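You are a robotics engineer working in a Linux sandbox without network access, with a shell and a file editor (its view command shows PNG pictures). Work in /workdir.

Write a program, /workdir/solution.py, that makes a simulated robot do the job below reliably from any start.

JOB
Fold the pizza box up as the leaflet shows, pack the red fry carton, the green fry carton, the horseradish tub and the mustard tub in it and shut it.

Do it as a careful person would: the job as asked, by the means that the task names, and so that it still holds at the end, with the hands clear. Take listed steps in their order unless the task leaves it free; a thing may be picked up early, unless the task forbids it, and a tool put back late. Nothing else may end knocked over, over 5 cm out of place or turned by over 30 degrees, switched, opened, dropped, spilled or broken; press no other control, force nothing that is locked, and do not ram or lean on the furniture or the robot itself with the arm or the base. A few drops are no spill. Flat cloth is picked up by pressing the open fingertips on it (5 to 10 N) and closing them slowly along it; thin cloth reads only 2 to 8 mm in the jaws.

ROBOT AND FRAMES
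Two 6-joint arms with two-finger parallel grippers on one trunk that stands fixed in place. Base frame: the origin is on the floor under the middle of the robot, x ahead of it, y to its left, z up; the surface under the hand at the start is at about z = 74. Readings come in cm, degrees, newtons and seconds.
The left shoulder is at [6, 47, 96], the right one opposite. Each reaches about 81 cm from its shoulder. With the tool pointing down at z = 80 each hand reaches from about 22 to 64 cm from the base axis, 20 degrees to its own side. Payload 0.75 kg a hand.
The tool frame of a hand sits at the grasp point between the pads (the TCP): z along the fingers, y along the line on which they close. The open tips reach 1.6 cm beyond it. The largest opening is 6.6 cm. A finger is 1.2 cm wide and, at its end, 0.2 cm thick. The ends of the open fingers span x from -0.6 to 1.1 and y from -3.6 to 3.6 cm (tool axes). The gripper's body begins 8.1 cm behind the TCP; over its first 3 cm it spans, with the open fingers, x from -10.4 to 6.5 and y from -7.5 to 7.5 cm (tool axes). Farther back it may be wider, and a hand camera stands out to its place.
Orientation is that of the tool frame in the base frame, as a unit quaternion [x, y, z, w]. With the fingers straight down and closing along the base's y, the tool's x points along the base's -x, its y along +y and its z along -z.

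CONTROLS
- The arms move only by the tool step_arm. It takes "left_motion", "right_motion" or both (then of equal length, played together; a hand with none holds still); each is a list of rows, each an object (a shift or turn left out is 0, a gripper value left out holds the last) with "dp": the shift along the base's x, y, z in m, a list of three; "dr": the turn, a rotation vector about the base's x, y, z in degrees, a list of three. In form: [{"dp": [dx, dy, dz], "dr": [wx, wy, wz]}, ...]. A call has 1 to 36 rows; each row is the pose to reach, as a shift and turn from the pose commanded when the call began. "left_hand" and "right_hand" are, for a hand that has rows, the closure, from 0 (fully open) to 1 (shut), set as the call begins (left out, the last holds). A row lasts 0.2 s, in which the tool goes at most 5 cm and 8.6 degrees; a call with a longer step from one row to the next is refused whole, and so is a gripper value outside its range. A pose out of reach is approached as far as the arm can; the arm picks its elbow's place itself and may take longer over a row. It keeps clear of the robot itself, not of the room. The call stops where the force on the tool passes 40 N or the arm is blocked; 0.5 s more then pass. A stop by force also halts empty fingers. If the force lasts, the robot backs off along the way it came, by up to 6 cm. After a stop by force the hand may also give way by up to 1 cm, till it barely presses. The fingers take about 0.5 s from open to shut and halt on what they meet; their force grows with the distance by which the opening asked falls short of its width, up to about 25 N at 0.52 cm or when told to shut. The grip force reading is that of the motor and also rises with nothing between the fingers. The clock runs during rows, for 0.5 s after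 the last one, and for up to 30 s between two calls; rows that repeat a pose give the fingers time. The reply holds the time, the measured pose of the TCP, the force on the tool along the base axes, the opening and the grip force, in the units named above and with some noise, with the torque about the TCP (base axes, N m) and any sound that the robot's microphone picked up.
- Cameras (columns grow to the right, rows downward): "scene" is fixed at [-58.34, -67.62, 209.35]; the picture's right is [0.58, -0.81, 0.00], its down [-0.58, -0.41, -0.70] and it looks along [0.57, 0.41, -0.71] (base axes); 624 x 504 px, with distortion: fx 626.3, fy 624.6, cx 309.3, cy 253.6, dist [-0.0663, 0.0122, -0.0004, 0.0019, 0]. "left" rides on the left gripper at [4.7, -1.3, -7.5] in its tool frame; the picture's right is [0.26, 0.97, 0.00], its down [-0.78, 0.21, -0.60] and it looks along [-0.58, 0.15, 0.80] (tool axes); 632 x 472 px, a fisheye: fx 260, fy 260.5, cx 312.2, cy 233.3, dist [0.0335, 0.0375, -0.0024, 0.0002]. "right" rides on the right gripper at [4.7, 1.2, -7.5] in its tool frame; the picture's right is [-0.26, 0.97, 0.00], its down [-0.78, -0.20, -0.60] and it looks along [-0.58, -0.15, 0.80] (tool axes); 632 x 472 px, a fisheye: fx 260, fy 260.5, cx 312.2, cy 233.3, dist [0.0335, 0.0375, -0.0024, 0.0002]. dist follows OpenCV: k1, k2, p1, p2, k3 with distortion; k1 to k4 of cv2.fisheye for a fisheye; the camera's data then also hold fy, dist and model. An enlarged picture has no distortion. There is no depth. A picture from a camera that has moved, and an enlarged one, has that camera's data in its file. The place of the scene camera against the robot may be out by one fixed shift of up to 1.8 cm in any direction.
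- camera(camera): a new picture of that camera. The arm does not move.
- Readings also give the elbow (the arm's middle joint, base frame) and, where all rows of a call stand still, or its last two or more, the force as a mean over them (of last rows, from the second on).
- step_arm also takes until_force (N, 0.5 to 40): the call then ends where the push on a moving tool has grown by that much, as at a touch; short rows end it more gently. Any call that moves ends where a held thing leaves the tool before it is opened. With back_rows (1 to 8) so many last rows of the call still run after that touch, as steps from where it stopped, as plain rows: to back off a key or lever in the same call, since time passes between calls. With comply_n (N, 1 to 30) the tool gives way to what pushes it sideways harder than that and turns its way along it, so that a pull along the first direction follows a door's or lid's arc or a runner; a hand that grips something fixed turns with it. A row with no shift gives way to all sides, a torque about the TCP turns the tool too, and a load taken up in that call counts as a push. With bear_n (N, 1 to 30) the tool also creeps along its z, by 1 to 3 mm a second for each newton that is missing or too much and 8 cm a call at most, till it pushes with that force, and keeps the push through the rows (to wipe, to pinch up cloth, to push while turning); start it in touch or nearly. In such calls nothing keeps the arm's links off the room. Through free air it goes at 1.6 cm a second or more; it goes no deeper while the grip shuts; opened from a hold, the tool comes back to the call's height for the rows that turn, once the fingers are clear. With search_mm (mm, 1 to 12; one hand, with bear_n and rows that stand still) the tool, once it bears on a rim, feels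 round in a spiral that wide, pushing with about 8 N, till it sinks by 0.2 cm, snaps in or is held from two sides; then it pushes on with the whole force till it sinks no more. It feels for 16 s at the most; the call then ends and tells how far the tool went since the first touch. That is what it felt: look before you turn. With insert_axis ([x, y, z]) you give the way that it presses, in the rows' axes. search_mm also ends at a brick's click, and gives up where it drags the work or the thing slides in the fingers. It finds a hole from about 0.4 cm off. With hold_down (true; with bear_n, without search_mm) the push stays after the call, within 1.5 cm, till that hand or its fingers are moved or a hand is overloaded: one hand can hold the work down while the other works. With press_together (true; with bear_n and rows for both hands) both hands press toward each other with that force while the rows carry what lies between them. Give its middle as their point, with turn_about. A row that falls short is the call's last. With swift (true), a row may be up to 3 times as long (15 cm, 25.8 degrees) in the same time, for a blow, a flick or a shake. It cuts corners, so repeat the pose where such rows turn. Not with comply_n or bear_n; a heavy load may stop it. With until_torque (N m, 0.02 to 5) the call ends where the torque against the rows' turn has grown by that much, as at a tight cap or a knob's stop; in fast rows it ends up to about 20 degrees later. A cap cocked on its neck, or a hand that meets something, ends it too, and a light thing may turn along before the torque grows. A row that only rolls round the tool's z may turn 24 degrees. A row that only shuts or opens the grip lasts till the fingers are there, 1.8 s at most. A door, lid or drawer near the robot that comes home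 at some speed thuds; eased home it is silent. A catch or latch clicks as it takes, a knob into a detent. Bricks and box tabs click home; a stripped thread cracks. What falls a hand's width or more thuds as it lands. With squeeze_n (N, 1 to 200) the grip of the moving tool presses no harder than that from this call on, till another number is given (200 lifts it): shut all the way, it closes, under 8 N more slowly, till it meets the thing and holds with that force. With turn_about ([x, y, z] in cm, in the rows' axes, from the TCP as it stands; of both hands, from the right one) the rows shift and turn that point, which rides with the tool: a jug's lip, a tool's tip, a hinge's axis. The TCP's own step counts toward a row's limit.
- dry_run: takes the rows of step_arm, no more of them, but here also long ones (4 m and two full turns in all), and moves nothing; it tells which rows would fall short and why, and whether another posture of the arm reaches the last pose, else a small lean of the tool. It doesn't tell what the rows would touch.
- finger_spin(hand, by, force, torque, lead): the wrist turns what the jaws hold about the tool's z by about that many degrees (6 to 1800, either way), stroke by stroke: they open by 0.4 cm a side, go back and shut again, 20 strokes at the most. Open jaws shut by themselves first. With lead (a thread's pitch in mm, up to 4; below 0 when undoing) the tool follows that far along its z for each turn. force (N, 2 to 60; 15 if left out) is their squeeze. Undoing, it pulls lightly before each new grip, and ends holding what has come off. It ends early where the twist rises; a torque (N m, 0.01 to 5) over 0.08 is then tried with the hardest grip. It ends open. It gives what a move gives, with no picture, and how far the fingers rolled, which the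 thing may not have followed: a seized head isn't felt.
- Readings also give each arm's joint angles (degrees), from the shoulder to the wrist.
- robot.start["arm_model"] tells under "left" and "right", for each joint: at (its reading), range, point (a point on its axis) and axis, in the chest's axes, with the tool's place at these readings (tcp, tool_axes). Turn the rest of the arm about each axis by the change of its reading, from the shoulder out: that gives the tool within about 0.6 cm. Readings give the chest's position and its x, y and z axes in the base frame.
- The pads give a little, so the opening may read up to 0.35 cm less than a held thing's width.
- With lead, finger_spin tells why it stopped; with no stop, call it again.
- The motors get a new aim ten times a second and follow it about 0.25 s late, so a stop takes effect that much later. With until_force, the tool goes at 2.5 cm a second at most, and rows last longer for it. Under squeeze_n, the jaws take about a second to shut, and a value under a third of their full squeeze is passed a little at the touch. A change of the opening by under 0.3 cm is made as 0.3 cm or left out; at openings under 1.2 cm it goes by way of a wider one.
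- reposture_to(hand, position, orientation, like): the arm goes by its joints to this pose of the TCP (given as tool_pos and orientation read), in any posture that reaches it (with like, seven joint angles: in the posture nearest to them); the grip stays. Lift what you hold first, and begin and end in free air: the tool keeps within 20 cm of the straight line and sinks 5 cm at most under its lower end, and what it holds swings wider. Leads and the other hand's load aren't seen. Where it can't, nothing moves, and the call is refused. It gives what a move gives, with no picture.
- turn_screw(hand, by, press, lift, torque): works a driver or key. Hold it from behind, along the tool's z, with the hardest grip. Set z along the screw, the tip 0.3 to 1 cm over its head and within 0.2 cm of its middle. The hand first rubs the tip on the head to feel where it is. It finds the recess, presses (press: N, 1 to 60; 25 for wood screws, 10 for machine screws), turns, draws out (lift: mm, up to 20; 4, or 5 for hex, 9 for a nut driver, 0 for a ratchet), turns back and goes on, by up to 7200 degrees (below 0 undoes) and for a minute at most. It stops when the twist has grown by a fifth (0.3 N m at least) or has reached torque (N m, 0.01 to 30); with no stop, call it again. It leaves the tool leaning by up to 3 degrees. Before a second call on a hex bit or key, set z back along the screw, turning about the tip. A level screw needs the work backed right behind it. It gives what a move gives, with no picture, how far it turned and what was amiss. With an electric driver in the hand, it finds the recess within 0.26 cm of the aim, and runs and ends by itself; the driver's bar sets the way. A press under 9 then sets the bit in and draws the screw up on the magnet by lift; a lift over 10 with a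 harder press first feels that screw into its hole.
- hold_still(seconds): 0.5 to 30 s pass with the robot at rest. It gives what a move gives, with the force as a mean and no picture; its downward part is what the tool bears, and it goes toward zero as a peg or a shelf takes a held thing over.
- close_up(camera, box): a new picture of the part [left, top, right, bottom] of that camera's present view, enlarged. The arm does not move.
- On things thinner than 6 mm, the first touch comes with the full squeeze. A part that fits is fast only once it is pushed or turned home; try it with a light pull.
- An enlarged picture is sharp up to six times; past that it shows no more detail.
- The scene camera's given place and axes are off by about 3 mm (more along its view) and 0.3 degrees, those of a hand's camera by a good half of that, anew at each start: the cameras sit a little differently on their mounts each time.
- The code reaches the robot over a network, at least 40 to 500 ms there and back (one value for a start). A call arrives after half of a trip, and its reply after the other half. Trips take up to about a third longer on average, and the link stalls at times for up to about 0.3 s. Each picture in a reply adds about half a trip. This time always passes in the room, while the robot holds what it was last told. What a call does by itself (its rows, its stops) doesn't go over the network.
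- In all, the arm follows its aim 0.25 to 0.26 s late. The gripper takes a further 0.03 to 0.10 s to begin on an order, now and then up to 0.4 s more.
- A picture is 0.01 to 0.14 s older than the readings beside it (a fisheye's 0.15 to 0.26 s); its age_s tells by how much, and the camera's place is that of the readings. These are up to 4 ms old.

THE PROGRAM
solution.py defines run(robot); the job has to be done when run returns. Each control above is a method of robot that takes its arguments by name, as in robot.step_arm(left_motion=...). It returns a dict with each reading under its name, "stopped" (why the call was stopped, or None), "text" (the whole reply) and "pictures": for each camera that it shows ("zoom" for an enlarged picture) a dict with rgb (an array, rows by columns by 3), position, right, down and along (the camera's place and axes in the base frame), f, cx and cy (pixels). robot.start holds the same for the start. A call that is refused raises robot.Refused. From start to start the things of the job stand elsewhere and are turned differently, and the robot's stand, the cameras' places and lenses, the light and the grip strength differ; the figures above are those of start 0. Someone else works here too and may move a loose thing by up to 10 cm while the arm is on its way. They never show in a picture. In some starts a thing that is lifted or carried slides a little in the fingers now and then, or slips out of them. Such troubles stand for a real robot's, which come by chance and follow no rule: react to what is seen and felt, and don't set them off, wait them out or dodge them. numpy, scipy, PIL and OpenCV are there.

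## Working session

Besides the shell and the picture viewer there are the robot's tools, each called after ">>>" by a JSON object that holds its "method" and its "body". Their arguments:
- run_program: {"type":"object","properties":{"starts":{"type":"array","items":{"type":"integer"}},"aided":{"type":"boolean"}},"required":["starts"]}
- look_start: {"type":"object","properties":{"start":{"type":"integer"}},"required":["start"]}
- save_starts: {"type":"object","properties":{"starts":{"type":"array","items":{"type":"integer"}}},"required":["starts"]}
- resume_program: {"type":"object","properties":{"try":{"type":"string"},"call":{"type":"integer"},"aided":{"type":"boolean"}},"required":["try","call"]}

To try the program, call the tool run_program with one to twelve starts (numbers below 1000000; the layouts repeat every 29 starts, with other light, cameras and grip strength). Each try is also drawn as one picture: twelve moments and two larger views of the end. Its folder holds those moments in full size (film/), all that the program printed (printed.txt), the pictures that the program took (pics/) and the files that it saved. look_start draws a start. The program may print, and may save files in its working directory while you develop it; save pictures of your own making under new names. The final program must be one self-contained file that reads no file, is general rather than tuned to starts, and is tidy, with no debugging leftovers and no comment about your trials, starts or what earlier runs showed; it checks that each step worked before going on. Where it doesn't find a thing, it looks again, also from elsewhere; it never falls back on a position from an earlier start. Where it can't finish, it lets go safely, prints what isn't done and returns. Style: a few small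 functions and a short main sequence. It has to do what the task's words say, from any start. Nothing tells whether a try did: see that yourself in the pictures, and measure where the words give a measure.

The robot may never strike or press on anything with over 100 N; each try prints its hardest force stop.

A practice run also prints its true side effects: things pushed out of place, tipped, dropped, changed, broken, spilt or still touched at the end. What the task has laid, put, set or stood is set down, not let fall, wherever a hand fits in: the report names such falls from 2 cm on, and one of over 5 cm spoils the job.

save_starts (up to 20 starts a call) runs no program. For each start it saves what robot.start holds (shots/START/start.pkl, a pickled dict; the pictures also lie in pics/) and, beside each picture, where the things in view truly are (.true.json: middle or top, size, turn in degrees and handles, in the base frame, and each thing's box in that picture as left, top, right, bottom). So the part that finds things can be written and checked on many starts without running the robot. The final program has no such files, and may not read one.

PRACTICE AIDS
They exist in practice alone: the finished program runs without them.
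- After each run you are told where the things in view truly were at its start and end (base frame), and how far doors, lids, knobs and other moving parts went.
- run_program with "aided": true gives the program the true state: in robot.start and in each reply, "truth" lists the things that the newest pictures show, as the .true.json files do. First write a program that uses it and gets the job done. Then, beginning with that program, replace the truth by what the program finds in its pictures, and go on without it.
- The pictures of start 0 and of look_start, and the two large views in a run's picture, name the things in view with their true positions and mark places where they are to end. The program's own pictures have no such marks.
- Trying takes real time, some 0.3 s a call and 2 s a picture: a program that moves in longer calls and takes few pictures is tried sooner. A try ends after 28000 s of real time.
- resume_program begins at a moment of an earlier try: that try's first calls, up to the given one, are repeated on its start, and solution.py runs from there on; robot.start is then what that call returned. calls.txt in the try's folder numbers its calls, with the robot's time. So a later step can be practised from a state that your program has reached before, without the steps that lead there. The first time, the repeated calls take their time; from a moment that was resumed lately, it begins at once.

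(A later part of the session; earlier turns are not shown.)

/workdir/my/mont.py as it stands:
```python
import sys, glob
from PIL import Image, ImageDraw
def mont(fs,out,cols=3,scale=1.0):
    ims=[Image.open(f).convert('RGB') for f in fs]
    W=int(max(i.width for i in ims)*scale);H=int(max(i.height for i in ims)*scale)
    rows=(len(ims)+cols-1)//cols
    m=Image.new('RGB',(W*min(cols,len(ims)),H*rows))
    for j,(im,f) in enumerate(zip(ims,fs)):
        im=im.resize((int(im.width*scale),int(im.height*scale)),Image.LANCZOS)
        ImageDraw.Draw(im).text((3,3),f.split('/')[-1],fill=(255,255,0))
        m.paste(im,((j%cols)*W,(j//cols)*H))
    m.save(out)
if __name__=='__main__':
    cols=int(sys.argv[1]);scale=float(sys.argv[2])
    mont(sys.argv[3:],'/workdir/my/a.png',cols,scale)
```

>>> {"method": "run_program", "body": {"starts": [5,10,12], "aided": true}}

```text
start 5: the program ran to its end; ended at 222 s after 99 calls; force stops 2, the hardest at 47 N; side effects: fry box is still touched; fry box inner is still touched; picture: runs/045_start5/film.png
truly, at the start (base frame, cm): pizza box middle [41.1, 10.1, 74.1], turned -168.0 degrees; red fry carton middle [51.9, -34.3, 75.2], turned -29.0 degrees; pizza box inside top [41.2, 9.9, 74.3], turned -168.0 degrees; green fry carton middle [68.0, -22.2, 75.2], turned 116.0 degrees; horseradish tub middle [34.0, 35.9, 75.3], turned -116.0 degrees; mustard tub middle [47.6, 41.4, 75.3], turned 103.0 degrees; pizza box front wall middle [38.6, 22.1, 74.1], turned to -0.0 degrees (shut 90.0, open 0.0); pizza box wall top middle [38.0, 25.1, 74.1], turned to -0.0 degrees (shut 90.0, open 0.0); pizza box inner wall middle [37.4, 27.9, 74.1], turned to -0.0 degrees (shut 90.0, open 0.0); pizza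 box left front ear middle [50.2, 24.5, 74.1], turned to -0.0 degrees (shut 90.0, open 0.0); pizza box right front ear middle [27.1, 19.6, 74.1], turned to -0.0 degrees (shut 90.0, open 0.0); pizza box right back ear middle [32.1, -4.3, 74.1], turned to 0.0 degrees (shut 90.0, open 0.0); pizza box left side middle [52.7, 12.5, 74.1], turned to 0.0 degrees (shut 90.0, open 0.0); pizza box right lid wing middle [35.6, -16.1, 74.1], turned to 0.0 degrees (shut 90.0, open 0.0); pizza box right side middle [29.6, 7.6, 74.1], turned to 0.0 degrees (shut 90.0, open 0.0); pizza box back wall middle [43.7, -2.0, 74.1], turned to -0.0 degrees (shut 90.0, open 0.0)
truly, at the end (base frame, cm): pizza box middle [41.5, 9.0, 74.1], turned -166.0 degrees; red fry carton middle [51.9, -34.3, 75.2], turned -29.0 degrees; pizza box inside top [41.5, 8.9, 74.3], turned -166.0 degrees; green fry carton middle [68.0, -22.2, 75.2], turned 116.0 degrees; horseradish tub middle [34.0, 35.9, 75.3], turned -116.0 degrees; mustard tub middle [47.6, 41.4, 75.3], turned 103.0 degrees; pizza box wall top middle [39.2, 18.4, 79.8], turned to 13.2 degrees (shut 90.0, open 0.0); pizza box inner wall middle [39.7, 16.3, 78.5], turned to 114.2 degrees (shut 90.0, open 0.0); pizza box front wall middle [39.2, 18.4, 76.8], turned to 89.5 degrees (shut 90.0, open 0.0); pizza box back wall middle [44.3, -3.0, 74.1], turned to 0.0 degrees (shut 90.0, open 0.0); pizza box left front ear middle [45.6, 19.6, 77.1], turned to 89.5 degrees (shut 90.0, open 0.0); pizza box right front ear middle [32.9, 16.6, 77.1], turned to 89.5 degrees (shut 90.0, open 0.0); pizza box right side middle [32.3, 6.8, 76.8], turned to 83.6 degrees (shut 90.0, open 0.0); pizza box left side middle [50.6, 11.2, 76.8], turned to 83.6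 degrees (shut 90.0, open 0.0); pizza box left back ear middle [53.5, -0.7, 76.8], turned to -0.9 degrees (shut 90.0, open 0.0); pizza box right back ear middle [34.7, -5.2, 76.7], turned to -9.2 degrees (shut 90.0, open 0.0)
truly, parts that move: pizza box front wall turns from 90 (shut) to 0 (open) degrees: -0 at the start, -0.3 to 93.8 on the way, 89.5 at the end; pizza box wall top turns from 90 (shut) to 0 (open) degrees: -0 at the start, -0 to 18.8 on the way, 13.2 at the end; pizza box inner wall turns from 90 (shut) to 0 (open) degrees: -0 at the start, -0 to 119.3 on the way, 114.2 at the end; pizza box left front ear turns from 90 (shut) to 0 (open) degrees: -0 at the start, -11.3 to 150.3 on the way, 89.5 at the end; pizza box right front ear turns from 90 (shut) to 0 (open) degrees: -0 at the start, -9.6 to 153.1 on the way, 89.5 at the end; pizza box right back ear turns from 90 (shut) to 0 (open) degrees: 0 at the start, -24.5 to 0.1 on the way, -9.2 at the end; pizza box left side turns from 90 (shut) to 0 (open) degrees: 0 at the start, 0 to 140.1 on the way, 83.6 at the end; pizza box right lid wing turns from 90 (shut) to 0 (open) degrees: 0 at the start, 0 to 0 on the way, 0 at the end

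start 10: the program ran to its end; ended at 234 s after 106 calls; force stops 3, the hardest at 49 N; side effects: none; picture: runs/045_start10/film.png
truly, at the start (base frame, cm): pizza box middle [39.8, 7.1, 74.1], turned 174.0 degrees; red fry carton middle [46.9, -33.6, 75.2], turned -67.0 degrees; pizza box inside top [39.8, 7.0, 74.3], turned 174.0 degrees; green fry carton middle [64.3, -25.5, 75.2], turned -145.0 degrees; horseradish tub middle [37.9, 39.4, 75.3], turned 161.0 degrees; mustard tub middle [61.9, 28.0, 75.3], turned 138.0 degrees; pizza box lid middle [37.2, -16.9, 74.1], turned to 0.0 degrees (shut 90.0, open 0.0); pizza box right lid wing middle [26.4, -16.0, 74.1], turned to 0.0 degrees (shut 90.0, open 0.0); pizza box back wall middle [38.4, -5.1, 74.1], turned to -0.0 degrees (shut 90.0, open 0.0); pizza box right back ear middle [26.7, -3.8, 74.1], turned to 0.0 degrees (shut 90.0, open 0.0); pizza box right front ear middle [29.4, 20.6, 74.1], turned to -0.0 degrees (shut 90.0, open 0.0); pizza box lid flap middle [35.9, -28.1, 74.1], turned to 0.0 degrees (shut 90.0, open 0.0); pizza box right side middle [28.0, 8.4, 74.1], turned to -0.0 degrees (shut 90.0, open 0.0); pizza box left lid wing middle [47.8, -18.4, 74.1], turned to 0.0 degrees (shut 90.0, open 0.0); pizza box front wall middle [41.1, 19.4, 74.1], turned to -0.0 degrees (shut 90.0, open 0.0); pizza box wall top middle [41.5, 22.3, 74.1], turned to -0.0 degrees (shut 90.0, open 0.0)
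truly, at the end (base frame, cm): pizza box middle [39.3, 8.0, 74.1], turned 180.0 degrees; red fry carton middle [47.0, -33.9, 75.2], turned -66.0 degrees; pizza box inside top [39.3, 7.8, 74.3], turned 180.0 degrees; green fry carton middle [64.3, -25.5, 75.2], turned -145.0 degrees; horseradish tub middle [37.9, 39.4, 75.3], turned 161.0 degrees; mustard tub middle [61.9, 28.0, 75.3], turned 138.0 degrees; pizza box inner wall middle [39.3, 17.0, 80.5], turned to 81.9 degrees (shut 90.0, open 0.0); pizza box wall top middle [39.3, 19.5, 79.5], turned to 13.9 degrees (shut 90.0, open 0.0); pizza box back wall middle [39.3, -4.4, 74.1], turned to 0.0 degrees (shut 90.0, open 0.0); pizza box front wall middle [39.3, 18.6, 76.6], turned to 69.3 degrees (shut 90.0, open 0.0); pizza box left front ear middle [46.2, 17.6, 77.4], turned to 84.2 degrees (shut 90.0, open 0.0); pizza box right front ear middle [32.5, 17.6, 77.4], turned to 84.7 degrees (shut 90.0, open 0.0); pizza box right back ear middle [28.8, -4.2, 76.6], turned to -16.2 degrees (shut 90.0, open 0.0); pizza box right side middle [29.6, 8.0, 76.8], turned to 78.0 degrees (shut 90.0, open 0.0); pizza box left back ear middle [49.0, -4.3, 76.7], turned to -0.7 degrees (shut 90.0, open 0.0); pizza box left side middle [49.0, 7.9, 76.8], turned to 77.7 degrees (shut 90.0, open 0.0)
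truly, parts that move: pizza box lid turns from 90 (shut) to 0 (open) degrees: 0 at the start, -0.2 to 0 on the way, -0.1 at the end; pizza box right lid wing turns from 90 (shut) to 0 (open) degrees: 0 at the start, 0 to 0 on the way, 0 at the end; pizza box back wall turns from 90 (shut) to 0 (open) degrees: -0 at the start, -0 to 0.2 on the way, 0 at the end; pizza box right back ear turns from 90 (shut) to 0 (open) degrees: 0 at the start, -35.8 to 0.1 on the way, -16.2 at the end; pizza box right front ear turns from 90 (shut) to 0 (open) degrees: -0 at the start, -10.6 to 151.4 on the way, 84.7 at the end; pizza box lid flap turns from 90 (shut) to 0 (open) degrees: 0 at the start, 0 to 0 on the way, 0 at the end; pizza box right side turns from 90 (shut) to 0 (open) degrees: -0 at the start, -0 to 139.8 on the way, 78 at the end; pizza box left lid wing turns from 90 (shut) to 0 (open) degrees: 0 at the start, 0 to 0 on the way, 0 at the end

start 12: the program crashed; ended at 34 s after 15 calls; force stops 0; side effects: fry box is still touched; picture: runs/045_start12/film.png
truly, at the start (base frame, cm): pizza box middle [32.7, 16.4, 74.1], turned -169.0 degrees; red fry carton middle [29.1, -25.1, 75.2], turned -156.0 degrees; pizza box inside top [32.7, 16.2, 74.3], turned -169.0 degrees; green fry carton middle [52.4, -21.5, 75.2], turned 24.0 degrees; horseradish tub middle [44.3, 47.4, 75.3], turned 135.0 degrees; mustard tub middle [32.2, 43.5, 75.3], turned -103.0 degrees; pizza box right back ear middle [23.5, 2.0, 74.1], turned to 0.0 degrees (shut 90.0, open 0.0); pizza box back wall middle [35.1, 4.3, 74.1], turned to -0.0 degrees (shut 90.0, open 0.0); pizza box right lid wing middle [26.9, -9.8, 74.1], turned to 0.0 degrees (shut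 90.0, open 0.0); pizza box lid middle [37.4, -7.3, 74.1], turned to 0.0 degrees (shut 90.0, open 0.0); pizza box right side middle [21.1, 14.0, 74.1], turned to 0.0 degrees (shut 90.0, open 0.0); pizza box left back ear middle [46.7, 6.7, 74.1], turned to 0.0 degrees (shut 90.0, open 0.0); pizza box left lid wing middle [48.1, -5.5, 74.1], turned to 0.0 degrees (shut 90.0, open 0.0); pizza box lid flap middle [39.7, -18.4, 74.1], turned to 0.0 degrees (shut 90.0, open 0.0); pizza box left front ear middle [41.8, 30.7, 74.1], turned to -0.0 degrees (shut 90.0, open 0.0); pizza box left side middle [44.3, 18.7, 74.1], turned to 0.0 degrees (shut 90.0, open 0.0)
truly, at the end (base frame, cm): pizza box middle [32.7, 16.4, 74.1], turned -169.0 degrees; red fry carton middle [29.1, -25.1, 75.2], turned -156.0 degrees; pizza box inside top [32.7, 16.2, 74.3], turned -169.0 degrees; green fry carton middle [52.4, -21.5, 75.2], turned 24.0 degrees; horseradish tub middle [44.3, 47.4, 75.3], turned 135.0 degrees; mustard tub middle [32.2, 43.5, 75.3], turned -103.0 degrees; pizza box back wall middle [35.1, 4.3, 74.1], turned to 0.1 degrees (shut 90.0, open 0.0); pizza box right side middle [21.1, 14.0, 74.1], turned to 0.1 degrees (shut 90.0, open 0.0); pizza box left back ear middle [46.7, 6.7, 74.1], turned to 0.0 degrees (shut 90.0, open 0.0); pizza box right back ear middle [23.5, 2.0, 74.1], turned to 0.1 degrees (shut 90.0, open 0.0); pizza box right front ear middle [18.7, 26.1, 74.2], turned to -0.0 degrees (shut 90.0, open 0.0); pizza box left side middle [44.3, 18.7, 74.2], turned to 0.0 degrees (shut 90.0, open 0.0); pizza box lid middle [37.4, -7.3, 74.2], turned to -0.1 degrees (shut 90.0, open 0.0); pizza box front wall middle [30.3, 28.5, 74.2], turned to -0.0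 degrees (shut 90.0, open 0.0); pizza box wall top middle [29.7, 31.4, 74.2], turned to -0.0 degrees (shut 90.0, open 0.0); pizza box left lid wing middle [48.1, -5.5, 74.2], turned to -0.0 degrees (shut 90.0, open 0.0)
truly, parts that move: pizza box right back ear turns from 90 (shut) to 0 (open) degrees: 0 at the start, 0 to 0.1 on the way, 0.1 at the end; pizza box back wall turns from 90 (shut) to 0 (open) degrees: -0 at the start, -0 to 0.1 on the way, 0.1 at the end; pizza box right lid wing turns from 90 (shut) to 0 (open) degrees: 0 at the start, 0 to 0 on the way, 0 at the end; pizza box lid turns from 90 (shut) to 0 (open) degrees: 0 at the start, -0.1 to 0 on the way, -0.1 at the end; pizza box right side turns from 90 (shut) to 0 (open) degrees: 0 at the start, 0 to 0.1 on the way, 0.1 at the end; pizza box left back ear turns from 90 (shut) to 0 (open) degrees: 0 at the start, 0 to 0 on the way, 0 at the end; pizza box left lid wing turns from 90 (shut) to 0 (open) degrees: 0 at the start, 0 to 0 on the way, -0 at the end; pizza box lid flap turns from 90 (shut) to 0 (open) degrees: 0 at the start, 0 to 0 on the way, 0 at the end
Traceback (most recent call last):
  File "solution.py", line 692, in run
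    for s in (1,-1): held(); raise_side(rig,L,s); check(truebox(rig).angles['side',s]>60)
                             ~~~~~~~~~~^^^^^^^^^
  File "solution.py", line 500, in raise_side
    pry(rig, arm, name, WALL, 0.68, *option)
    ~~~^^^^^^^^^^^^^^^^^^^^^^^^^^^^^^^^^^^^^
  File "solution.py", line 472, in pry
    travel(rig, arm, at(level, OPEN, 1.5), around(rig, box), grip=OPEN)
    ~~~~~~^^^^^^^^^^^^^^^^^^^^^^^^^^^^^^^^^^^^^^^^^^^^^^^^^^^^^^^^^^^^^
  File "solution.py", line 405, in travel
    rig.settle(arm, T)
    ~~~~~~~~~~^^^^^^^^
  File "solution.py", line 227, in settle
    self.move(arm, [T], 1.5, 3, rest=1)
    ~~~~~~~~~^^^^^^^^^^^^^^^^^^^^^^^^^^
  File "solution.py", line 212, in move
    return self.play({arm: arm.plan(way, speed, spin)}, {} if grip is None else {arm: grip}, **options)
           ~~~~~~~~~^^^^^^^^^^^^^^^^^^^^^^^^^^^^^^^^^^^^^^^^^^^^^^^^^^^^^^^^^^^^^^^^^^^^^^^^^^^^^^^^^^^
  File "solution.py", line 204, in play
    reply = self.note(self.robot.step_arm(**options))
                      ~~~~~~~~~~~~~~~~~~~^^^^^^^^^^^
  File "solution.py", line 624, in f
    s.n+=1; return s.see(getattr(s.r,k)(**kw))
                         ~~~~~~~~~~~~~~^^^^^^
Refused: row 1 steps farther than a row can; nothing moved
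```

```bash
cd /workdir/runs; for r in 045*; do echo $r; tail -n +4 $r/res.txt; done
```

```text
045_start10
hold ((0, 6), 90, 35, 1)
[11 25s] held | 39.8 7.1 74.1 174.0 
side (-3, 1, -5)
[14 37s] taken 5.66 | 39.8 7.1 74.1 174.0 
[15 40s] rocked 5.57 [-19.  12.  28.] | 39.8 7.1 74.1 174.0  S+=22
[16 43s] rocked 5.4 [-18.   9.  28.] | 39.9 7.1 74.1 174.0  S+=44
STOP stopped in row 2 (left hand): the force on the tool passed its limit at 43 N (the readings are from after the 
[17 43s] let go | 39.9 7.1 74.1 174.0  S+=17
hold ((0, 6), 90, 35, 1)
[23 52s] held | 39.9 7.1 74.1 174.0  S+=17
[27 58s] beside | 39.9 7.1 74.1 174.0  S+=17
[28 64s] top | 40.2 7.0 74.1 172.0  S+=140 FE+=-11 BE+=-36
[29 67s] side up | 40.2 7.0 74.1 172.0  S+=78 BE+=-16
side (7, 1, 5)
[34 80s] taken 5.54 | 40.2 7.0 74.1 172.0  S+=78 BE+=-16
[35 83s] rocked 5.46 [13. -4. 12.] | 40.0 7.1 74.1 173.0  S+=78 BE+=-16 S-=21
[36 85s] rocked 4.06 [5. 0. 9.] | 40.0 7.1 74.1 173.0  S+=78 BE+=-16 S-=10
[37 87s] let go | 39.8 7.2 74.1 174.0  S+=78 BE+=-16 S-=10
[42 97s] taken 5.96 | 39.8 7.2 74.1 174.0  S+=78 BE+=-16 S-=10
[43 100s] rocked 5.74 [14. -5. 14.] | 39.8 7.3 74.1 174.0  S+=78 BE+=-16 S-=33
[44 102s] rocked 4.87 [12. -3.  5.] | 39.7 7.3 74.1 175.0  S+=78 BE+=-16 S-=52
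[45 104s] let go | 39.7 7.3 74.1 175.0  S+=78 BE+=-16 S-=22
[48 110s] beside | 39.7 7.3 74.1 175.0  S+=78 BE+=-16 S-=22
[49 117s] top | 39.1 7.7 74.1 178.0  S+=78 BE+=-16 S-=141 FE-=-13 BE-=-13
[50 119s] side up | 39.1 7.7 74.1 178.0  S+=78 BE+=-16 S-=78
saved s 40_7 at call 50
[55 131s] ear pinched 0.2 | 39.1 7.7 74.1 178.0  S+=91 BE+=-16 S-=78
[56 139s] ear top 0.25 | 39.1 7.7 74.1 178.0  S+=89 FE+=151 BE+=-16 S-=78
[58 143s] ear in | 39.1 7.7 74.1 178.0  S+=78 FE+=85 BE+=-16 S-=77
[62 150s] ear pinched 0.48 | 39.1 7.7 74.1 178.0  S+=78 FE+=85 BE+=-16 S-=86 FE-=6
[63 158s] ear top 0.31 | 39.0 7.8 74.1 178.0  S+=78 FE+=85 BE+=-16 S-=84 FE-=150
[65 162s] ear in | 39.0 7.8 74.1 178.0  S+=78 FE+=85 BE+=-16 S-=78 FE-=84
saved e 40_7 at call 65
sweep 0 1 0
[70 171s] taken 5.35 | 39.0 7.8 74.1 178.0  S+=78 FE+=85 BE+=-16 S-=78 FE-=84
[71 174s] rocked 5.32 [-10.  20.  30.] | 39.0 7.8 74.1 178.0  top=8 inner=14 S+=78 FE+=85 BE+=-16 S-=78 FE-=84
[72 176s] rocked 5.21 [-8. 20. 30.] | 39.0 7.8 74.1 178.0  top=8 inner=36 S+=78 FE+=85 BE+=-16 S-=78 FE-=84
STOP stopped in row 2 (left hand): the force on the tool passed its limit at 43 N (the readings are from after the 
[73 177s] let go | 39.0 7.8 74.1 178.0  inner=12 S+=78 FE+=85 BE+=-16 S-=78 FE-=84
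hold ((0, 6), 90, 35, 1)
[79 185s] held | 39.1 7.9 74.1 179.0  inner=12 S+=78 FE+=85 BE+=-16 S-=78 FE-=84
[83 191s] loose | 38.9 8.0 74.1 180.0  inner=12 S+=78 FE+=85 BE+=-16 S-=78 FE-=84
[84 193s] sweep | 38.9 8.0 74.1 180.0  inner=14 S+=78 FE+=85 BE+=-16 S-=78 FE-=84
[85 196s] sweep | 39.0 8.0 74.1 180.0  front=46 top=9 inner=25 S+=78 FE+=85 BE+=-16 S-=78 FE-=84
[86 199s] sweep | 39.0 8.0 74.1 180.0  front=89 top=7 inner=23 S+=77 FE+=89 BE+=-16 S-=77 FE-=89
[87 201s] sweep | 39.0 8.0 74.1 180.0  front=94 top=25 inner=54 S+=77 FE+=106 BE+=-16 S-=77 FE-=105
STOP stopped in row 5 (left hand): the force on the tool passed its limit at 49 N (the readings are from after the 
[88 202s] sweep | 39.0 8.0 74.1 180.0  front=93 top=19 inner=66 S+=78 FE+=104 BE+=-16 S-=78 FE-=104
[90 209s] front up | 39.4 7.5 74.1 179.0  front=52 top=12 inner=34 S+=78 FE+=85 BE+=-16 S-=78 FE-=84
saved f 40_7 at call 90
[97 219s] fold 60 5.88 5.88 | 39.4 6.4 74.1 179.0  front=89 top=14 inner=38 S+=77 FE+=90 BE+=-16 S-=77 FE-=90
[98 220s] fold 85 5.43 5.35 | 39.5 6.3 74.1 179.0  front=91 top=18 inner=57 S+=78 FE+=94 BE+=-16 S-=77 FE-=94
[99 221s] fold 105 4.76 4.71 | 39.5 6.2 74.1 179.0  front=91 top=15 inner=74 S+=78 FE+=93 BE+=-16 S-=78 FE-=93
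[100 222s] fold 125 3.92 3.9 | 39.6 6.1 74.1 178.0  front=91 top=16 inner=80 S+=79 FE+=93 BE+=-16 S-=79 FE-=93
[101 223s] fold 145 3.11 2.94 | 39.6 6.1 74.1 178.0  front=91 top=14 inner=91 S+=80 FE+=92 BE+=-16 S-=80 FE-=92
[102 224s] fold 165 2.83 1.86 | 39.6 6.1 74.1 178.0  front=91 top=12 inner=100 S+=81 FE+=91 BE+=-16 S-=81 FE-=91
[103 225s] fold 180 2.77 0.98 | 39.6 6.1 74.1 178.0  front=91 top=13 inner=104 S+=81 FE+=91 BE+=-16 S-=81 FE-=91
[104 232s] squeezed 1.68 clock: 232.3
left_tool_pos: [40.66, 14.77, 80.73]
left_orientation: [0.056, 0.993, 0.096, 0.032]
left_wrist_force: [-4.0, 0.4, 30.2]
left_mean force: [-4.51, 0.26, 30.93]
left_ft_torque: [0.03, 0.23,  | 39.7 6.1 74.1 178.0  front=90 top=16 inner=119 S+=84 FE+=91 BE+=-16 S-=84 FE-=91
[105 234s] rolled | 39.3 8.0 74.1 180.0  front=70 top=14 inner=82 S+=78 FE+=85 BE+=-16 S-=78 FE-=84
saved r 40_7 at call 105
045_start12
hold ((0, 6), 90, 35, 1)
[12 25s] held | 32.7 16.4 74.1 -169.0 
side (-5, 1, 0)
045_start5
hold ((0, 6), 90, 35, 1)
[13 27s] held | 41.1 10.1 74.1 -168.0 
side (-3, 1, -5)
[16 39s] taken 6.01 | 41.2 10.1 74.1 -168.0 
[17 42s] rocked 5.88 [-17.   7.  25.] | 41.2 10.0 74.1 -168.0  S+=22
[18 44s] rocked 5.63 [-15.   5.  27.] | 41.2 10.0 74.1 -168.0  S+=46
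[19 46s] let go | 41.2 10.0 74.1 -168.0  S+=19
[22 51s] beside | 41.2 10.0 74.1 -168.0  S+=19
[23 58s] top | 41.6 9.8 74.1 -170.0  S+=139 FE+=-10 BE+=-24
[24 60s] side up | 41.6 9.8 74.1 -170.0  S+=78 BE+=-9
side (7, 1, 10)
[29 73s] taken 5.68 | 41.6 9.8 74.1 -170.0  S+=78 BE+=-9
[30 76s] rocked 3.96 [ 5.  1. 15.] | 41.3 9.9 74.1 -169.0  S+=78 BE+=-9 S-=2
[30 76s] rocked 3.96 [ 5.  1. 15.] | 41.3 9.9 74.1 -169.0  S+=78 BE+=-9 S-=2
[31 79s] let go | 41.3 9.9 74.1 -169.0  S+=78 BE+=-9 S-=2
[36 87s] taken 5.99 | 41.2 10.0 74.1 -168.0  S+=78 BE+=-9 S-=3
[37 90s] rocked 5.77 [14. -3. 11.] | 41.1 10.0 74.1 -168.0  S+=78 BE+=-9 S-=26
[38 92s] rocked 4.91 [ 5.  3. 18.] | 41.0 10.0 74.1 -168.0  S+=78 BE+=-9 S-=43
[39 94s] let go | 41.0 10.0 74.1 -167.0  S+=78 BE+=-9 S-=16
[43 100s] beside | 41.0 10.0 74.1 -167.0  S+=78 BE+=-9 S-=16
[44 107s] top | 40.6 10.2 74.1 -166.0  S+=78 BE+=-9 S-=140 FE-=-11 BE-=-14
[45 110s] side up | 40.6 10.2 74.1 -166.0  S+=78 BE+=-9 S-=78
saved s 41_10 at call 45
[50 121s] ear pinched 0.22 | 40.6 10.2 74.1 -166.0  S+=91 FE+=2 BE+=-9 S-=78
[51 128s] ear top 0.34 | 40.6 10.2 74.1 -166.0  S+=84 FE+=153 BE+=-9 S-=78
[53 133s] ear in | 40.6 10.2 74.1 -166.0  S+=78 FE+=85 BE+=-9 S-=78
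[58 141s] ear pinched 0.22 | 40.6 10.2 74.1 -166.0  S+=78 FE+=85 BE+=-9 S-=89
[59 149s] ear top 0.35 | 40.6 10.2 74.1 -166.0  S+=78 FE+=85 BE+=-9 S-=83 FE-=150
[61 153s] ear in | 40.7 10.2 74.1 -166.0  S+=78 FE+=85 BE+=-9 S-=78 FE-=84
saved e 41_10 at call 61
sweep 0 1 0
[66 162s] taken 5.32 | 40.7 10.2 74.1 -166.0  S+=78 FE+=85 BE+=-9 S-=78 FE-=76
[67 164s] rocked 5.26 [-10.  16.  28.] | 40.7 10.2 74.1 -166.0  top=7 inner=14 S+=78 FE+=85 BE+=-9 S-=78 FE-=76
[68 167s] rocked 5.14 [-11.  19.  30.] | 40.7 10.2 74.1 -166.0  top=6 inner=37 S+=78 FE+=85 BE+=-9 S-=78 FE-=76
STOP stopped in row 1 (left hand): the force on the tool passed its limit at 43 N (the readings are from after the 
[69 168s] let go | 40.7 10.2 74.1 -166.0  inner=13 S+=78 FE+=85 BE+=-9 S-=78 FE-=76
hold ((0, 6), 90, 35, 1)
[75 176s] held | 40.7 10.2 74.1 -166.0  inner=13 S+=78 FE+=85 BE+=-9 S-=78 FE-=76
[78 181s] loose | 40.7 10.2 74.1 -166.0  inner=13 S+=78 FE+=85 BE+=-9 S-=78 FE-=76
[79 183s] sweep | 40.7 10.2 74.1 -166.0  top=2 inner=16 S+=78 FE+=85 BE+=-9 S-=78 FE-=76
[80 186s] sweep | 40.7 10.2 74.1 -166.0  front=48 top=7 inner=24 S+=78 FE+=85 BE+=-9 S-=77 FE-=76
[81 188s] sweep | 40.7 10.2 74.1 -166.0  front=89 top=7 inner=24 S+=77 FE+=90 BE+=-9 S-=74 FE-=90
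[82 190s] sweep | 40.7 10.2 74.1 -166.0  front=94 top=19 inner=57 S+=77 FE+=108 BE+=-9 S-=76 FE-=105
STOP stopped in row 5 (left hand): the force on the tool passed its limit at 47 N (the readings are from after the 
[83 192s] sweep | 40.7 10.2 74.1 -166.0  front=93 top=15 inner=66 S+=77 FE+=105 BE+=-9 S-=77 FE-=104
[85 198s] front up | 41.0 10.0 74.1 -166.0  front=53 top=7 inner=35 S+=77 FE+=85 BE+=-9 S-=77 FE-=84
saved f 41_10 at call 85
[90 206s] fold 60 5.89 5.88 | 41.1 9.7 74.1 -166.0  front=91 top=12 inner=46 S+=77 FE+=93 BE+=-9 S-=77 FE-=93
[91 207s] fold 85 5.43 5.35 | 41.2 9.4 74.1 -167.0  front=91 top=12 inner=64 S+=77 FE+=93 BE+=-9 S-=77 FE-=93
[92 208s] fold 105 4.82 4.71 | 41.3 9.2 74.1 -166.0  front=91 top=10 inner=80 S+=78 FE+=92 BE+=-9 S-=78 FE-=92
[93 210s] fold 125 4.03 3.9 | 41.4 9.0 74.1 -166.0  front=91 top=11 inner=88 S+=79 FE+=92 BE+=-9 S-=79 FE-=92
[94 210s] fold 145 3.64 2.94 | 41.4 9.0 74.1 -166.0  front=91 top=10 inner=97 S+=80 FE+=91 BE+=-9 S-=80 FE-=91
[95 212s] fold 165 3.4 1.86 | 41.4 9.0 74.1 -166.0  front=91 top=11 inner=102 S+=81 FE+=91 BE+=-9 S-=81 FE-=91
[96 212s] fold 180 3.37 0.98 | 41.4 9.0 74.1 -166.0  front=91 top=13 inner=105 S+=82 FE+=91 BE+=-9 S-=82 FE-=91
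[97 220s] squeezed 2.3 clock: 219.7
left_tool_pos: [39.72, 16.9, 80.08]
left_orientation: [-0.124, 0.991, 0.058, 0.006]
left_wrist_force: [-2.0, 0.9, 27.7]
left_mean force: [-3.92, 2.86, 27.68]
left_ft_torque: [0.08, 0.02,  | 41.4 9.0 74.1 -166.0  front=90 top=16 inner=119 S+=85 FE+=91 BE+=-9 S-=85 FE-=91
[98 222s] rolled | 41.4 9.0 74.1 -166.0  front=90 top=13 inner=114 S+=84 FE+=90 BE+=-9 S-=84 FE-=90
saved r 41_10 at call 98
```

```bash
cd /workdir/runs; grep -E "^(23|44|8[0-3]|9[0-8]) " 045_start5/log.txt | cut -c1-200; tail -n 4 045_start12/log.txt | cut -c1-200; tail -3 045_start12/calls.txt | cut -c1-400; python3 ../my/mont.py 2 1 045_start5/pics/*zoom.png 045_start10/pics/*zoom.png
```

```text
23 58.1 l [38.17 13.   78.58] e[-0.6  0.   1.   0.7  0.  -1.3] F[-18.  14.  28.] w6.59 | r [42.73  3.05 75.62] e[ 0.1 -0.1  0.1 -0.9 -1.7  1.3] F[ 0. -0. 22.] w6.55 | 
44 107.2 l [41.54 16.93 78.67] e[ 0.4 -0.3  1.1 -0.5 -0.8  0. ] F[ 4.  1. 16.] w6.59 | r [42.34  3.31 75.72] e[-0.2  0.2  0.2 -0.9 -1.6  1.7] F[-2. -2. 22.] w6.47 | 
80 185.8 l [37.93 22.44 85.43] e[ 0.  -0.  -0.   0.2  0.2 -0.3] F[-0.  2. -6.] w6.59 | r [42.52  3.23 75.62] e[ 0.1 -0.   0.1 -1.2 -1.1  1.5] F[-5. -4. 24.] w6.59 | 
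81 188.4 l [39.7  14.82 85.13] e[-0.1 -0.2 -0.1  0.1  0.2 -0.3] F[-6.  9.  1.] w6.59 | r [42.52  3.23 75.62] e[ 0.1 -0.   0.1 -1.2 -1.1  1.5] F[-5. -4. 23.] w6.59 | 
82 190.4 l [40.31 12.3  82.51] e[-0.1 -0.1  0.5  0.1 -0.1 -0.5] F[-7.  8. 13.] w6.59 | r [42.52  3.23 75.62] e[ 0.1 -0.   0.1 -1.2 -1.1  1.5] F[-4. -4. 22.] w6.59 | 
83 192.0 l [40.28 12.32 82.34] e[ 0.1 -0.9  3.5 -0.7 -0.9 -0.6] F[-5.  6.  2.] w6.59 | r [42.55  3.21 75.75] e[ 0.1 -0.1  0.2 -1.1 -1.   1.5] F[1. 1. 3.] w6.59 | stopped in row 5 (left hand): the forc
90 205.8 l [39.11 19.18 80.61] e[ 0.1  0.   0.2 -0.  -0.4  0.3] F[-5.  5.  4.] w5.89 | r [42.7   3.17 75.76] e[ 0.2 -0.   0.   0.1 -0.2 -0.1] F[-1. -2.  1.] w6.59 | 
91 207.0 l [39.35 18.44 80.42] e[ 0.2 -0.2  0.5 -0.9 -0.5  0.4] F[-3.  5. -0.] w5.43 | r [42.7   3.17 75.76] e[ 0.2 -0.   0.   0.1 -0.2 -0.1] F[-3. -2.  1.] w6.59 | 
92 208.0 l [39.62 17.94 80.26] e[ 0.4 -0.4  0.9 -1.8 -0.4  0.4] F[-6.  7. 12.] w4.82 | r [42.7   3.17 75.76] e[ 0.2 -0.   0.   0.1 -0.2 -0.1] F[-2. -2.  1.] w6.59 | 
93 209.5 l [39.84 17.33 80.44] e[ 0.6 -0.9  1.7 -2.1 -1.2  0.4] F[-6.  7. 19.] w4.03 | r [42.61  3.23 75.76] e[ 0.1  0.   0.   0.1 -0.2 -0. ] F[-1. -1.  1.] w6.59 | 
94 210.5 l [39.87 17.18 80.39] e[ 0.7 -1.2  2.2 -2.9 -1.6  0.5] F[-10.   8.  24.] w3.64 | r [42.61  3.23 75.76] e[ 0.1  0.   0.   0.1 -0.2 -0. ] F[-0. -1.  1.] w6.59 | 
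95 211.5 l [39.96 16.96 80.46] e[ 0.8 -1.6  2.6 -3.4 -2.4  0.4] F[-7.  6. 26.] w3.4 | r [42.65  3.27 75.81] e[ 0.1  0.1  0.1  0.2 -0.3 -0. ] F[-1. -1.  1.] w6.59 | 
96 212.5 l [40.   16.81 80.4 ] e[ 0.9 -2.   2.8 -4.1 -2.8 -0. ] F[-5.  4. 27.] w3.37 | r [42.65  3.27 75.81] e[ 0.1  0.1  0.1  0.2 -0.3 -0. ] F[-2. -1.  1.] w6.59 | 
97 219.7 l [39.84 17.37 80.03] e[ 0.8 -1.4  2.4 -2.3 -2.2 -0.3] F[-2.  1. 28.] w2.3 | r [42.62  3.24 75.71] e[ 0.1  0.  -0.   0.1 -0.2 -0. ] F[ 0. -1.  1.] w6.59 | 
98 221.6 l [39.76 17.41 80.17] e[ 0.7 -1.4 -3.4 -2.1 -2.  -0.2] F[-3.  3.  2.] w3.98 | r [42.59  3.23 75.7 ] e[ 0.   0.  -0.   0.  -0.1  0. ] F[-1. -1.  2.] w6.59 | 
11 23.0 l [32.92 25.49 85.07] e[ 0.1 -0.1  0.1 -0.1 -0.2 -0.1] F[ 1. -1. -3.] w6.6 | r [33.99  9.36 77.58] e[-0.1 -0.  -0.1 -0.3  0.6  0.1] F[ -7. -12.   3.] w6.6 | 
12 25.0 l [32.93 25.48 85.13] e[ 0.1 -0.1  0.2 -0.2 -0.2 -0.1] F[ 1. -1. -3.] w6.6 | r [34.11  9.35 75.84] e[ 0.  -0.   0.3 -0.4 -0.9  0.8] F[-3. -5. 21.] w6.6 | 
13 33.2 l [20.24 19.14 85.24] e[ 0.   0.1  5.2 -0.7 -0.4  0.4] F[ 1. -0.  4.] w6.6 | r [34.12  9.37 75.88] e[ 0.1 -0.   0.3 -0.4 -0.9  0.8] F[-2. -4. 22.] w6.6 | 
14 34.0 l [20.19 19.11 85.24] e[ 0.1 -0.2  8.1 -0.7 -0.5  0.3] F[ 1. -1.  3.] w6.6 | r [34.12  9.37 75.88] e[ 0.1 -0.   0.3 -0.4 -0.9  0.8] F[-2. -4. 22.] w6.6 | 
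12 25.0 s step_arm
13 33.2 s step_arm
14 34.0 s step_arm
```

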